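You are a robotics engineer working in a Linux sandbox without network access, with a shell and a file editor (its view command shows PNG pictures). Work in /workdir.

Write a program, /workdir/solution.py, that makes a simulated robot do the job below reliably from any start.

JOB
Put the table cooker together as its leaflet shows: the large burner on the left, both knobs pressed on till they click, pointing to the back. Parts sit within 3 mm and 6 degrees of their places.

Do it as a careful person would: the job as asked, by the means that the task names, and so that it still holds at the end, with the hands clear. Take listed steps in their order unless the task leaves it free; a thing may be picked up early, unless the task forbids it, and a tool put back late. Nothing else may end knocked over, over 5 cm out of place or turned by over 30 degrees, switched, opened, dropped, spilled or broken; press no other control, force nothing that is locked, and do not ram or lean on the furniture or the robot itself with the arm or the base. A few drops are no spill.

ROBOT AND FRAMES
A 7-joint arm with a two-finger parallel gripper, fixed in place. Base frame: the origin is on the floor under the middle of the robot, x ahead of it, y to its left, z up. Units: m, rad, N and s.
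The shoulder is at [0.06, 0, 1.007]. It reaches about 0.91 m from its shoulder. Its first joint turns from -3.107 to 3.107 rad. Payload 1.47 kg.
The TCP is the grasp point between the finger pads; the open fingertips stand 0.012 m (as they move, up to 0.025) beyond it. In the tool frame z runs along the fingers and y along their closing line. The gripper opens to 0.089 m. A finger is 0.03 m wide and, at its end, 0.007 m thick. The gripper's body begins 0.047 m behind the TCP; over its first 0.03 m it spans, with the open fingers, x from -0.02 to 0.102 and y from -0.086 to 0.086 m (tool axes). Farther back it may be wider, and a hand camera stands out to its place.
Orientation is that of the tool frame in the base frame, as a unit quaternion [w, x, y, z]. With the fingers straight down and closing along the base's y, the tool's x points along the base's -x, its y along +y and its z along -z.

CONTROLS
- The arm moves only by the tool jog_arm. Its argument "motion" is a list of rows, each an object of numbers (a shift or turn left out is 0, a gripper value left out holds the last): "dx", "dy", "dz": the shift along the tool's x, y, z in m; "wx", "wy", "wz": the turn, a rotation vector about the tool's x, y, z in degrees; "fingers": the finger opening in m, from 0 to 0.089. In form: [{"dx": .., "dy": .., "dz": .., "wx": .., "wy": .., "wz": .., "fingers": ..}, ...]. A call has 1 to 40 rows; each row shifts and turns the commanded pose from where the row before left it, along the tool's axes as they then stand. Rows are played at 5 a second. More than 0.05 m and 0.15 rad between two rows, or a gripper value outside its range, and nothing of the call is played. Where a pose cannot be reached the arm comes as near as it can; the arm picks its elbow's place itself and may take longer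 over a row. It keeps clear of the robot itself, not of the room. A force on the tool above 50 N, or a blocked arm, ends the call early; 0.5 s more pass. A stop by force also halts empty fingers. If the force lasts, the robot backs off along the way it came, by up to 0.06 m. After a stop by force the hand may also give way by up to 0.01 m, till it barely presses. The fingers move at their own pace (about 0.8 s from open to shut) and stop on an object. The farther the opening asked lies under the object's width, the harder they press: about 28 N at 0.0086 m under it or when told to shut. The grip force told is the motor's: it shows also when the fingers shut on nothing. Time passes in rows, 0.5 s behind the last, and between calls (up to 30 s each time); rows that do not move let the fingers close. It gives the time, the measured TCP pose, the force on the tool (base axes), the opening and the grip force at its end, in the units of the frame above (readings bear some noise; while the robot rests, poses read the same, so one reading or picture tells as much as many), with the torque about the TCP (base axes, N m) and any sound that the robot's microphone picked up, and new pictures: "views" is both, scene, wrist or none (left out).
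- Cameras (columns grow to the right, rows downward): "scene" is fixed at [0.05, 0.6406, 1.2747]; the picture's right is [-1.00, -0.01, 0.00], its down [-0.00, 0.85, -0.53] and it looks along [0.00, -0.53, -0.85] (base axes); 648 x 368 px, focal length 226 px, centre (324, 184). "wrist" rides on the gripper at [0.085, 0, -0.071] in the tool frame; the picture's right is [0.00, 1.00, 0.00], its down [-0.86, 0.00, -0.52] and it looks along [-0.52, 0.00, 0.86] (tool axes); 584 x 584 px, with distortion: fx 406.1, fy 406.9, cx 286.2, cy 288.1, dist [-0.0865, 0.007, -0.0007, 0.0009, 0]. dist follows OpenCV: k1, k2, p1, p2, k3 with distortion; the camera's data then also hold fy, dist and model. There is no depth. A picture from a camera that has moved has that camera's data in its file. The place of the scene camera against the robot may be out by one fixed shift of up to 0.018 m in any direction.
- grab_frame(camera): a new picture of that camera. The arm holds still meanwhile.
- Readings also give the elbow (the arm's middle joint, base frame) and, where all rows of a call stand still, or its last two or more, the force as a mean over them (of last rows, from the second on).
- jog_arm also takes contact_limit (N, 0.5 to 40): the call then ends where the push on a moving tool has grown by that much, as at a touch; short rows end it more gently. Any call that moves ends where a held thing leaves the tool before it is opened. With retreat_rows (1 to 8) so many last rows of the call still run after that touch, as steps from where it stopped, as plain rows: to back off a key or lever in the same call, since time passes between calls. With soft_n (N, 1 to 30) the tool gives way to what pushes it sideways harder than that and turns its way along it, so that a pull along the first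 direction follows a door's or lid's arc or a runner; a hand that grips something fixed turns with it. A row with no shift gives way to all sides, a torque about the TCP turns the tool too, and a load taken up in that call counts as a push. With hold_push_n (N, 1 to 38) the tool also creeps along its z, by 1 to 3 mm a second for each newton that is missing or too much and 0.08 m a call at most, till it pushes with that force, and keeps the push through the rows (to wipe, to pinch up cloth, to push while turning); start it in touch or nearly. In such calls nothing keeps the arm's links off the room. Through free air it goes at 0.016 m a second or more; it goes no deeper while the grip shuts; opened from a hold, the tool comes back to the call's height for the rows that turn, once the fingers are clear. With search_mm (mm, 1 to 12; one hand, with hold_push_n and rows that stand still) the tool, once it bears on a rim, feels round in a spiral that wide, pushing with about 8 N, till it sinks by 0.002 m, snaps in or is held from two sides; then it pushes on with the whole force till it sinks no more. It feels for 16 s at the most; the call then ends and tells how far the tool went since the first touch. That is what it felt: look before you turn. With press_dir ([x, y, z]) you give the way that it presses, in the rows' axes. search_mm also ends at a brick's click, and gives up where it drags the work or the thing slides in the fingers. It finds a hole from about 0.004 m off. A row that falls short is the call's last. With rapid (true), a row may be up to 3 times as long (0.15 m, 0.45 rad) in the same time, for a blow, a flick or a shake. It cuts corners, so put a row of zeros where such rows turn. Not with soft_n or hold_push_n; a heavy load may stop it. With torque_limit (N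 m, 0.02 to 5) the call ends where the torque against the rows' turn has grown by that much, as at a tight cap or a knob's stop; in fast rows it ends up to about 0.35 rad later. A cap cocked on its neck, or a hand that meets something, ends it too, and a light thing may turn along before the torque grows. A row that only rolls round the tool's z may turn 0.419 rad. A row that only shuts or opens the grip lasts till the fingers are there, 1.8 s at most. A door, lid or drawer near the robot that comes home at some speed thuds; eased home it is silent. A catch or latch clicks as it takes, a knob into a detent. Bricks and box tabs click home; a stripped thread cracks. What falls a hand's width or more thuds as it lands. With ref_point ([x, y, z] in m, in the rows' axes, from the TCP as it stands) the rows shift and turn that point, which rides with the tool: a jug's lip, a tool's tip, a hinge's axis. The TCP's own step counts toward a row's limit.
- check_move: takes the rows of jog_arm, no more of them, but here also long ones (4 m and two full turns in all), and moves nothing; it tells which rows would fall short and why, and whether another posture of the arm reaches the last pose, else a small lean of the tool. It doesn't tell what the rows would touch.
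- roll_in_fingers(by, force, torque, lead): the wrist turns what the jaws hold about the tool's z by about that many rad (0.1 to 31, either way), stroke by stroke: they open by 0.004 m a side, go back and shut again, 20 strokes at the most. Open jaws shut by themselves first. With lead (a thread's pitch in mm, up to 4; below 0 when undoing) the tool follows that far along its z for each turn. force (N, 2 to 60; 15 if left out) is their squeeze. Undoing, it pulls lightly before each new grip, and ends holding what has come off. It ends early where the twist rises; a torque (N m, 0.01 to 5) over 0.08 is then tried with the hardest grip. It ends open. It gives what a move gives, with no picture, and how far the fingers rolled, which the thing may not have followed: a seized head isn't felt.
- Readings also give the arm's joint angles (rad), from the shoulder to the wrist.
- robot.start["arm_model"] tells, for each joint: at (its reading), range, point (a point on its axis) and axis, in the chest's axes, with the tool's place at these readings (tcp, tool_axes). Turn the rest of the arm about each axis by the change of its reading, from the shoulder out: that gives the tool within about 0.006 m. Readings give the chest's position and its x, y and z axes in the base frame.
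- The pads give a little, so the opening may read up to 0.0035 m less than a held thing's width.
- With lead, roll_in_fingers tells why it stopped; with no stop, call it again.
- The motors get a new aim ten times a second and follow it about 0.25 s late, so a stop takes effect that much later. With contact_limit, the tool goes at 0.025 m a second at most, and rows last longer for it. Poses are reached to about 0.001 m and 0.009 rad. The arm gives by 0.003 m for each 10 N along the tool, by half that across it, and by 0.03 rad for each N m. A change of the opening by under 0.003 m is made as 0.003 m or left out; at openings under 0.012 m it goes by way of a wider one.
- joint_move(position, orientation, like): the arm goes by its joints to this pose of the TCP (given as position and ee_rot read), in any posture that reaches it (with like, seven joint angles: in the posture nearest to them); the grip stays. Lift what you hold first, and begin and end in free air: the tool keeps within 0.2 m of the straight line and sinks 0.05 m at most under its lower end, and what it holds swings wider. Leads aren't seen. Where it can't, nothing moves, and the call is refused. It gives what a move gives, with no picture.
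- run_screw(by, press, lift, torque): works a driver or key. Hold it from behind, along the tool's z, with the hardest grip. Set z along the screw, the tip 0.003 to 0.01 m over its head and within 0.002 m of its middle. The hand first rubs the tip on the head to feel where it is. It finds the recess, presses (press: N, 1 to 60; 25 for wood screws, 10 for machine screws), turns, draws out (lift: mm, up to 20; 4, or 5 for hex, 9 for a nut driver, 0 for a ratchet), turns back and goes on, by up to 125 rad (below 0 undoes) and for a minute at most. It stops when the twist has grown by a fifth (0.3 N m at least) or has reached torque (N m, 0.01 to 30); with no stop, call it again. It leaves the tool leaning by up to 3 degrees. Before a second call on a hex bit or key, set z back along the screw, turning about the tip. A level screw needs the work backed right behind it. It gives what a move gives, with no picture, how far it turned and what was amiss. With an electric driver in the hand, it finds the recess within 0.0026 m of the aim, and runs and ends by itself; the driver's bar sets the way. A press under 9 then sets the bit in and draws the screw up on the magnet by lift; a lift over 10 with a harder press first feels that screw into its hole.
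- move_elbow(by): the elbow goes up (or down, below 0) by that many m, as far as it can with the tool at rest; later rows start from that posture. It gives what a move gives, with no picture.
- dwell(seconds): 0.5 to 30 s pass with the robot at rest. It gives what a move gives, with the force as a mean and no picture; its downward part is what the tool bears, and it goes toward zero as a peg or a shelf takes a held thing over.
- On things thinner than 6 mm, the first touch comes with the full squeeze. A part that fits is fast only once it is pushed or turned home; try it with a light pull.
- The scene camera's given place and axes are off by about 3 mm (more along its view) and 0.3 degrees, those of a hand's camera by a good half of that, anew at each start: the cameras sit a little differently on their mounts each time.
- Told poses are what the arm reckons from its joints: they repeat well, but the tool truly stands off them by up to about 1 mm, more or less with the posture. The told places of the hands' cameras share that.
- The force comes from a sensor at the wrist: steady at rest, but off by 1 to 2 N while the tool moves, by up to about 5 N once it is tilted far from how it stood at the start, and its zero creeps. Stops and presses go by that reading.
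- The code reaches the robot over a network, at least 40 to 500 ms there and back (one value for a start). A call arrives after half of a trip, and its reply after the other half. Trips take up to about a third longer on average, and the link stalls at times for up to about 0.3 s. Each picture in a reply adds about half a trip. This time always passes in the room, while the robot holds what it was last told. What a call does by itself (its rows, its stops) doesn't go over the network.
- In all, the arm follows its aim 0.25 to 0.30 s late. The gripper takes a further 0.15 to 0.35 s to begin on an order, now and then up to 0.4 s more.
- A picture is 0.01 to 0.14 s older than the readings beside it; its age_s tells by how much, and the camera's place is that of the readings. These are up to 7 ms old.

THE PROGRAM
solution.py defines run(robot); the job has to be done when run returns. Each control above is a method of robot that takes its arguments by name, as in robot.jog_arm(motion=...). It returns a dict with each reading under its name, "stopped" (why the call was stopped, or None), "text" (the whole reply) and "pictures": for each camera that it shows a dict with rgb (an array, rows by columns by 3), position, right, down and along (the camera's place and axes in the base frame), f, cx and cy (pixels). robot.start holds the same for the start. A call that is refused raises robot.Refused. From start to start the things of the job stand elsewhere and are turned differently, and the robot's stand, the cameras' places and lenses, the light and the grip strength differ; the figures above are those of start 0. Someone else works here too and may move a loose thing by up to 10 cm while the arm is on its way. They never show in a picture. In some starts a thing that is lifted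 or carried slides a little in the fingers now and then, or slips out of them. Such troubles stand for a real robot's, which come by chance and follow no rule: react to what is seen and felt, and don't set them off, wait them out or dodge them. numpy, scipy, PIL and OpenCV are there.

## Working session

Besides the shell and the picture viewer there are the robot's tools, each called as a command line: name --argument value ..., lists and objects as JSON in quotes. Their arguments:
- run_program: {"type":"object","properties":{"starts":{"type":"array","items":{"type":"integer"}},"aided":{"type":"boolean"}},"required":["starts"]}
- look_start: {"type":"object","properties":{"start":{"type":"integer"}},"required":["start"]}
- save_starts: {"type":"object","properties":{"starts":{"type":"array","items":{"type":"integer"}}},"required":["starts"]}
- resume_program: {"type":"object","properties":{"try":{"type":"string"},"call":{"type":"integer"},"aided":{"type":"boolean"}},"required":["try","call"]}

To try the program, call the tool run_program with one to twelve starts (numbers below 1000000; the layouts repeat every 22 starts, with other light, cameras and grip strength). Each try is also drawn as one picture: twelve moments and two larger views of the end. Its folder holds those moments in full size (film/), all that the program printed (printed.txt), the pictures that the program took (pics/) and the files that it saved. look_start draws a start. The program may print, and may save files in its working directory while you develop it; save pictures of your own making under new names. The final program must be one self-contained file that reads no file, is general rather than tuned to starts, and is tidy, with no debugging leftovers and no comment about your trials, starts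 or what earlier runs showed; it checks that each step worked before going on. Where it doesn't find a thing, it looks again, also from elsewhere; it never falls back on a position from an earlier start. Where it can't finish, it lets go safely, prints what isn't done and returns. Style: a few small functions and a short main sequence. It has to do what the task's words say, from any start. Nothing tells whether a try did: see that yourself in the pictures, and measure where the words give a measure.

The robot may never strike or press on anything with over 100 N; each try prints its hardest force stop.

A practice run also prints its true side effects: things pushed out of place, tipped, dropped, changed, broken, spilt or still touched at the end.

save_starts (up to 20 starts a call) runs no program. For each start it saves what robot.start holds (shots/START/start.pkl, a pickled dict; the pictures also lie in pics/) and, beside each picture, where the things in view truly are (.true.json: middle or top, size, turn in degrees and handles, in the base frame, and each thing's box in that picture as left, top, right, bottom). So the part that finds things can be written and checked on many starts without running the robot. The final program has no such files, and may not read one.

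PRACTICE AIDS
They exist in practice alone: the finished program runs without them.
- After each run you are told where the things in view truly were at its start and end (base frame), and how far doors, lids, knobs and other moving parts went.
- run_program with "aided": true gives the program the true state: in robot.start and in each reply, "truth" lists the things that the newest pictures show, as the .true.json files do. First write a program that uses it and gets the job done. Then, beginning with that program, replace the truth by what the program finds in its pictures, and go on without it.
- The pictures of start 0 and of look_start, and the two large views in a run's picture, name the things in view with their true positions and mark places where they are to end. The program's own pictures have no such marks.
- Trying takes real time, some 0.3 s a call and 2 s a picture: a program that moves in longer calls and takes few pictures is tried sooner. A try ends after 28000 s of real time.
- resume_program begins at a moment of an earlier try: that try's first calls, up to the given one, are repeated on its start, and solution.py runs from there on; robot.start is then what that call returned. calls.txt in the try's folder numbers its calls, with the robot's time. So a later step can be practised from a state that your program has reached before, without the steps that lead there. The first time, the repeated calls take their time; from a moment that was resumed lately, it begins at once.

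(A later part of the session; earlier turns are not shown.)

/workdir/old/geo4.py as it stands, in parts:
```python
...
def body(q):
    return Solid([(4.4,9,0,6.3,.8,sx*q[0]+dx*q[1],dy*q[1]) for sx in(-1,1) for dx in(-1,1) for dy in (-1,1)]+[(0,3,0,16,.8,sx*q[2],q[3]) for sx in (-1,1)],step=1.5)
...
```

View /workdir/runs/021_start384/film.png

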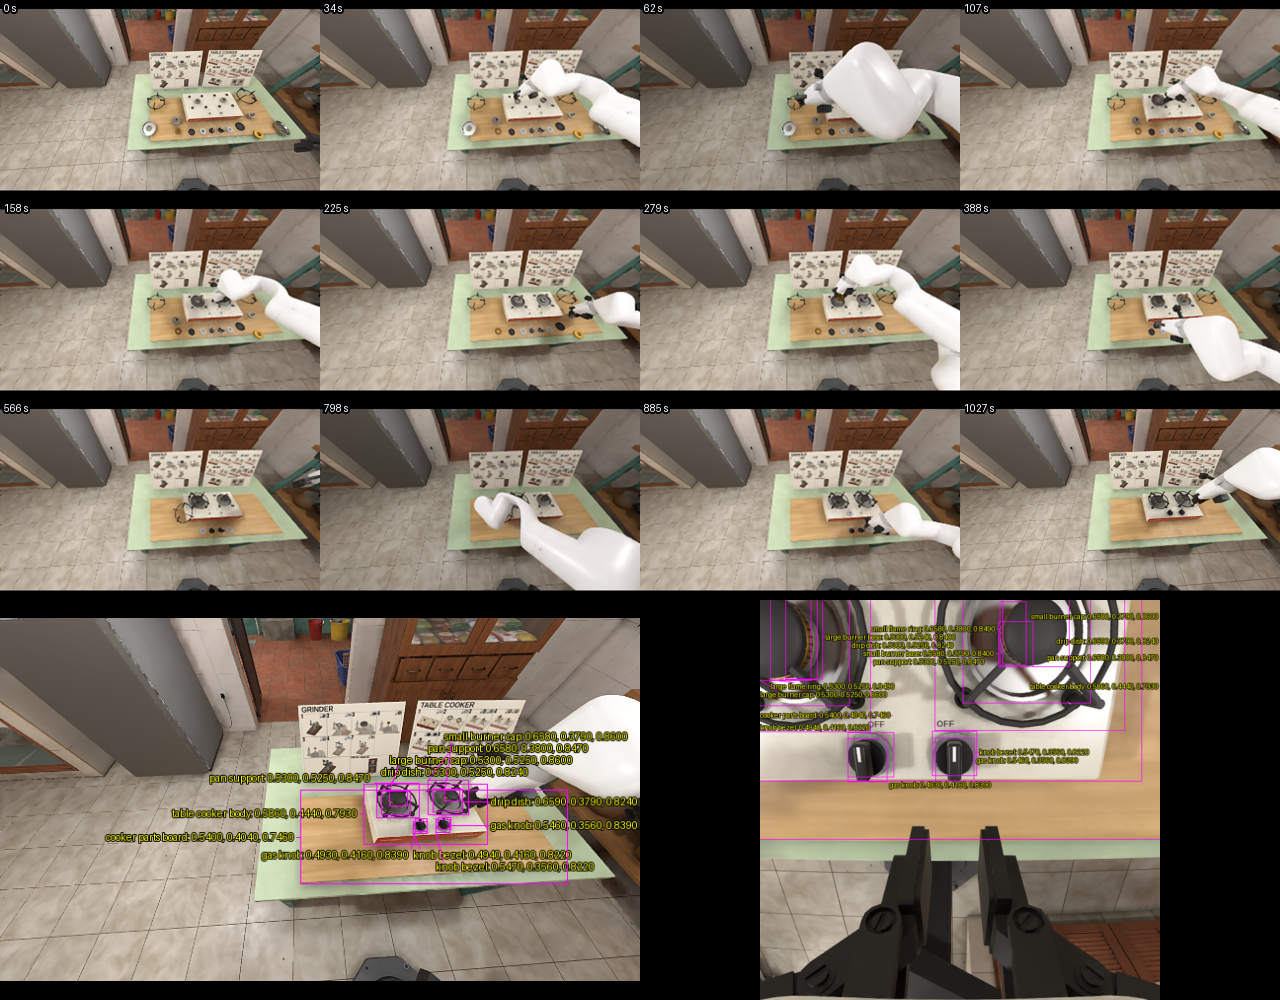

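```bash
cd /workdir && cat > t39.py <<'EOF'
import numpy as np
# start body(x y yaw) | left: dish base ring cap support | right: same | bezels, knobs | support yaws, knob yaws
D='''374 558 454 -50|506 536 505 536 505 536 506 536 506 536|629 387 629 387 629 387 629 387 629 387|466 429 517 368 465 429 516 368|130 -51 -50 -50
375 539 335 -51|486 418 486 417 487 418 487 417 486 417|610 267 609 267 609 267 609 268 609 267|446 311 496 249 446 311 496 249|129 39 -51 -51
376 567 460 -49|513 541 512 541 512 542 511 541 512 542|639 394 638 394 638 394 638 395 638 395|474 434 527 373 474 434 526 373|-49 130 -49 -50
377 471 459 -40|404 531 404 530 404 530 404 531 405 531|552 405 552 405 552 405 552 405 552 405|383 418 445 366 384 418 445 366|50 140 -40 -40
378 547 462 -43|483 537 484 536 484 537 483 537 484 537|625 404 625 404 626 404 625 404 626 404|458 424 516 371 458 425 516 370|-133 -133 -43 -43
379 644 64 -85|648 162 648 162 648 162 648 161 648 161|665 -33 664 -32 663 -32 664 -32 664 -32|554 96 561 16 554 96 561 16|-175 95 -86 -85
380 622 91 -85|627 189 626 189 626 188 626 188 626 188|642 -6 642 -5 641 -6 642 -6 641 -5|533 124 539 44 532 124 538 44|94 -86 -86 -85
381 454 485 -38|385 555 385 554 385 555 385 555 385 555|538 434 538 434 538 434 538 434 537 434|369 441 431 392 369 441 431 391|52 52 -38 -38
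382 649 86 -87|655 184 655 183 655 184 655 183 655 183|667 -9 667 -10 667 -10 666 -11 667 -9|560 121 565 41 560 121 564 41|-177 4 -87 -87
383 465 440 -51|413 522 412 523 412 523 413 523 412 523|535 373 535 372 536 372 535 372 535 372|372 416 423 354 372 415 422 353|129 -141 -51 -51
384 586 444 -49|530 525 530 524 530 525 530 525 530 525|659 379 658 379 658 380 658 379 658 380|494 416 547 356 493 416 546 356|132 132 -49 -48
385 606 318 -52|554 402 555 402 555 402 554 402 554 401|676 250 675 250 676 250 675 250 675 249|513 295 563 233 512 295 562 233|128 -142 -52 -52
386 493 473 -46|434 551 433 551 433 551 433 551 434 550|569 411 569 412 569 412 569 412 569 412|403 441 459 384 402 441 458 383|44 -46 -45 -46
387 564 321 -51|513 404 512 404 513 404 512 403 513 405|635 253 635 252 636 252 635 253 634 252|471 297 521 235 471 297 521 235|-141 38 -51 -52
388 693 114 -85|697 212 696 212 696 212 696 211 696 212|714 19 714 19 715 19 715 19 714 18|602 146 610 66 602 146 610 66|95 5 -85 -85
389 563 482 -45|503 559 502 558 502 559 502 559 502 559|641 423 641 422 640 422 641 423 641 422|473 448 530 393 473 448 530 392|-135 -134 -44 -44
390 547 341 -47|491 420 491 420 491 421 491 420 491 420|622 278 621 277 621 277 622 277 622 278|457 311 511 252 456 311 510 252|-137 -138 -48 -47
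391 455 462 -47|398 541 397 541 397 541 397 541 397 542|530 399 530 400 530 399 530 399 530 400|364 431 419 374 364 431 419 373|-137 -47 -46 -47
392 579 455 -46|521 533 520 533 520 533 521 533 520 534|655 393 654 393 655 393 654 393 655 393|489 424 543 365 488 423 543 366|44 133 -47 -46
393 572 403 -50|518 486 519 485 518 485 519 484 518 484|642 337 643 336 643 336 643 336 643 336|480 378 531 316 479 377 531 316|40 -50 -50 -50
394 641 348 -51|590 431 589 431 589 431 589 431 589 431|711 281 711 281 711 281 710 280 712 281|548 325 599 263 548 324 598 262|-51 129 -51 -51
395 501 443 -41|435 516 435 515 436 515 435 515 436 515|583 390 583 389 583 388 583 390 584 390|415 403 475 350 414 403 475 351|139 49 -40 -40'''
for line in D.split('\n'):
    b,l,r,k,y=[np.array(s.split(),float) for s in line.split('|')]
    loc=lambda p:(p.reshape(-1,2)@[1,1j]-b[1]-1j*b[2])*np.exp(-1j*np.radians(b[3]))
    e=np.r_[abs(loc(l)-(-97+12j)),abs(loc(r)-(97+12j)),abs(loc(k)-(np.array([-40,40,-40,40])-87j))]
    print(int(b[0]),'max off %.1f mm'%e.max(),'support',abs((y[:2]-b[3]+45)%90-45).max(),'knob',abs(y[2:]-b[3]).max())
EOF
python t39.py; cat runs/02[12]_*/printed.txt; cmp solution.py runs/022_start395/solution.py && echo same; grep -nE "open\(|pickle|truth|imwrite" solution.py
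python - <<'EOF'
import cv2,glob,numpy as np
ims=[]
for f in sorted(glob.glob('/workdir/runs/02[12]_*/')):
    p=sorted(glob.glob(f+'pics/*_wrist.png'))[-1]; im=cv2.resize(cv2.imread(p),(250,250),interpolation=cv2.INTER_AREA)
    cv2.putText(im,f.split('start')[1][:3],(4,244),0,.6,(0,255,255),2); ims.append(im)
while len(ims)%6: ims.append(ims[0]*0)
cv2.imwrite('/workdir/v.png',np.vstack([np.hstack(ims[i:i+6]) for i in range(0,len(ims),6)]))
EOF
```

```text
374 max off 1.2 mm support 1.0 knob 0.0
375 max off 1.6 mm support 0.0 knob 0.0
376 max off 1.8 mm support 1.0 knob 1.0
377 max off 1.4 mm support 0.0 knob 0.0
378 max off 1.7 mm support 0.0 knob 0.0
379 max off 1.5 mm support 0.0 knob 1.0
380 max off 2.0 mm support 1.0 knob 1.0
381 max off 1.3 mm support 0.0 knob 0.0
382 max off 1.6 mm support 1.0 knob 0.0
383 max off 1.4 mm support 0.0 knob 0.0
384 max off 1.8 mm support 1.0 knob 1.0
385 max off 1.9 mm support 0.0 knob 0.0
386 max off 1.3 mm support 0.0 knob 1.0
387 max off 2.0 mm support 1.0 knob 1.0
388 max off 1.7 mm support 0.0 knob 0.0
389 max off 1.4 mm support 1.0 knob 1.0
390 max off 1.6 mm support 1.0 knob 1.0
391 max off 1.1 mm support 0.0 knob 1.0
392 max off 1.4 mm support 1.0 knob 1.0
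393 max off 1.7 mm support 0.0 knob 0.0
394 max off 1.4 mm support 0.0 knob 0.0
395 max off 2.5 mm support 0.0 knob 1.0
The small burner base slipped out of the fingers; looking for it.
The pan support slipped out of the fingers; looking for it.
The large burner base slipped out of the fingers; looking for it.
The large burner base slipped out of the fingers; looking for it.
The drip dish slipped out of the fingers; looking for it.
The small burner cap slipped out of the fingers; looking for it.
same
```

View /workdir/v.png

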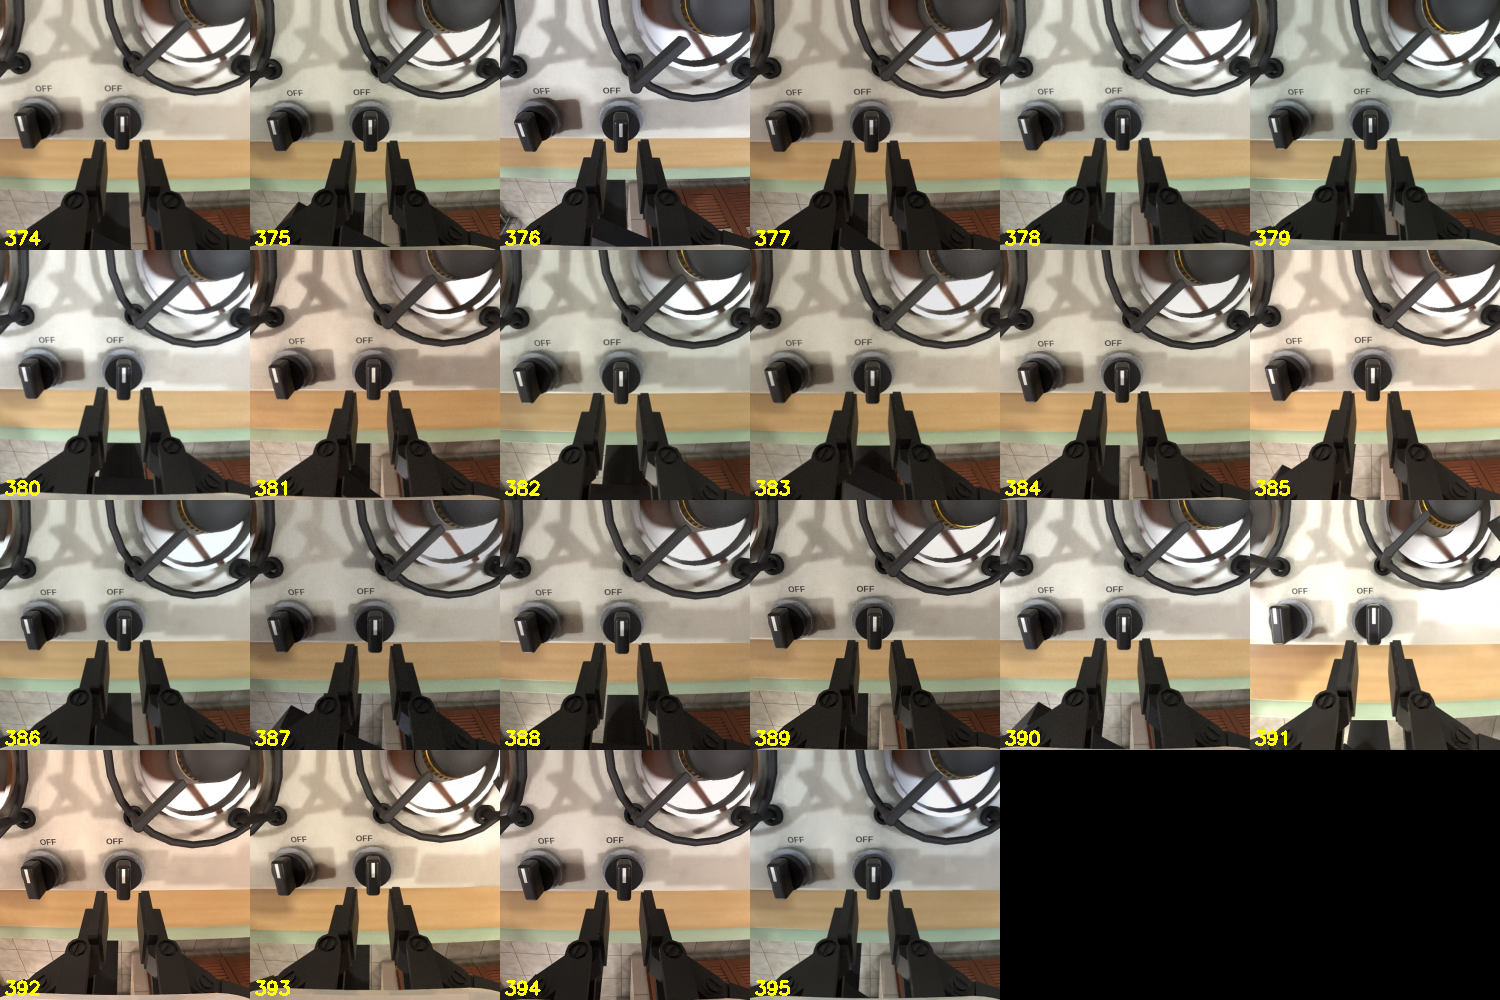

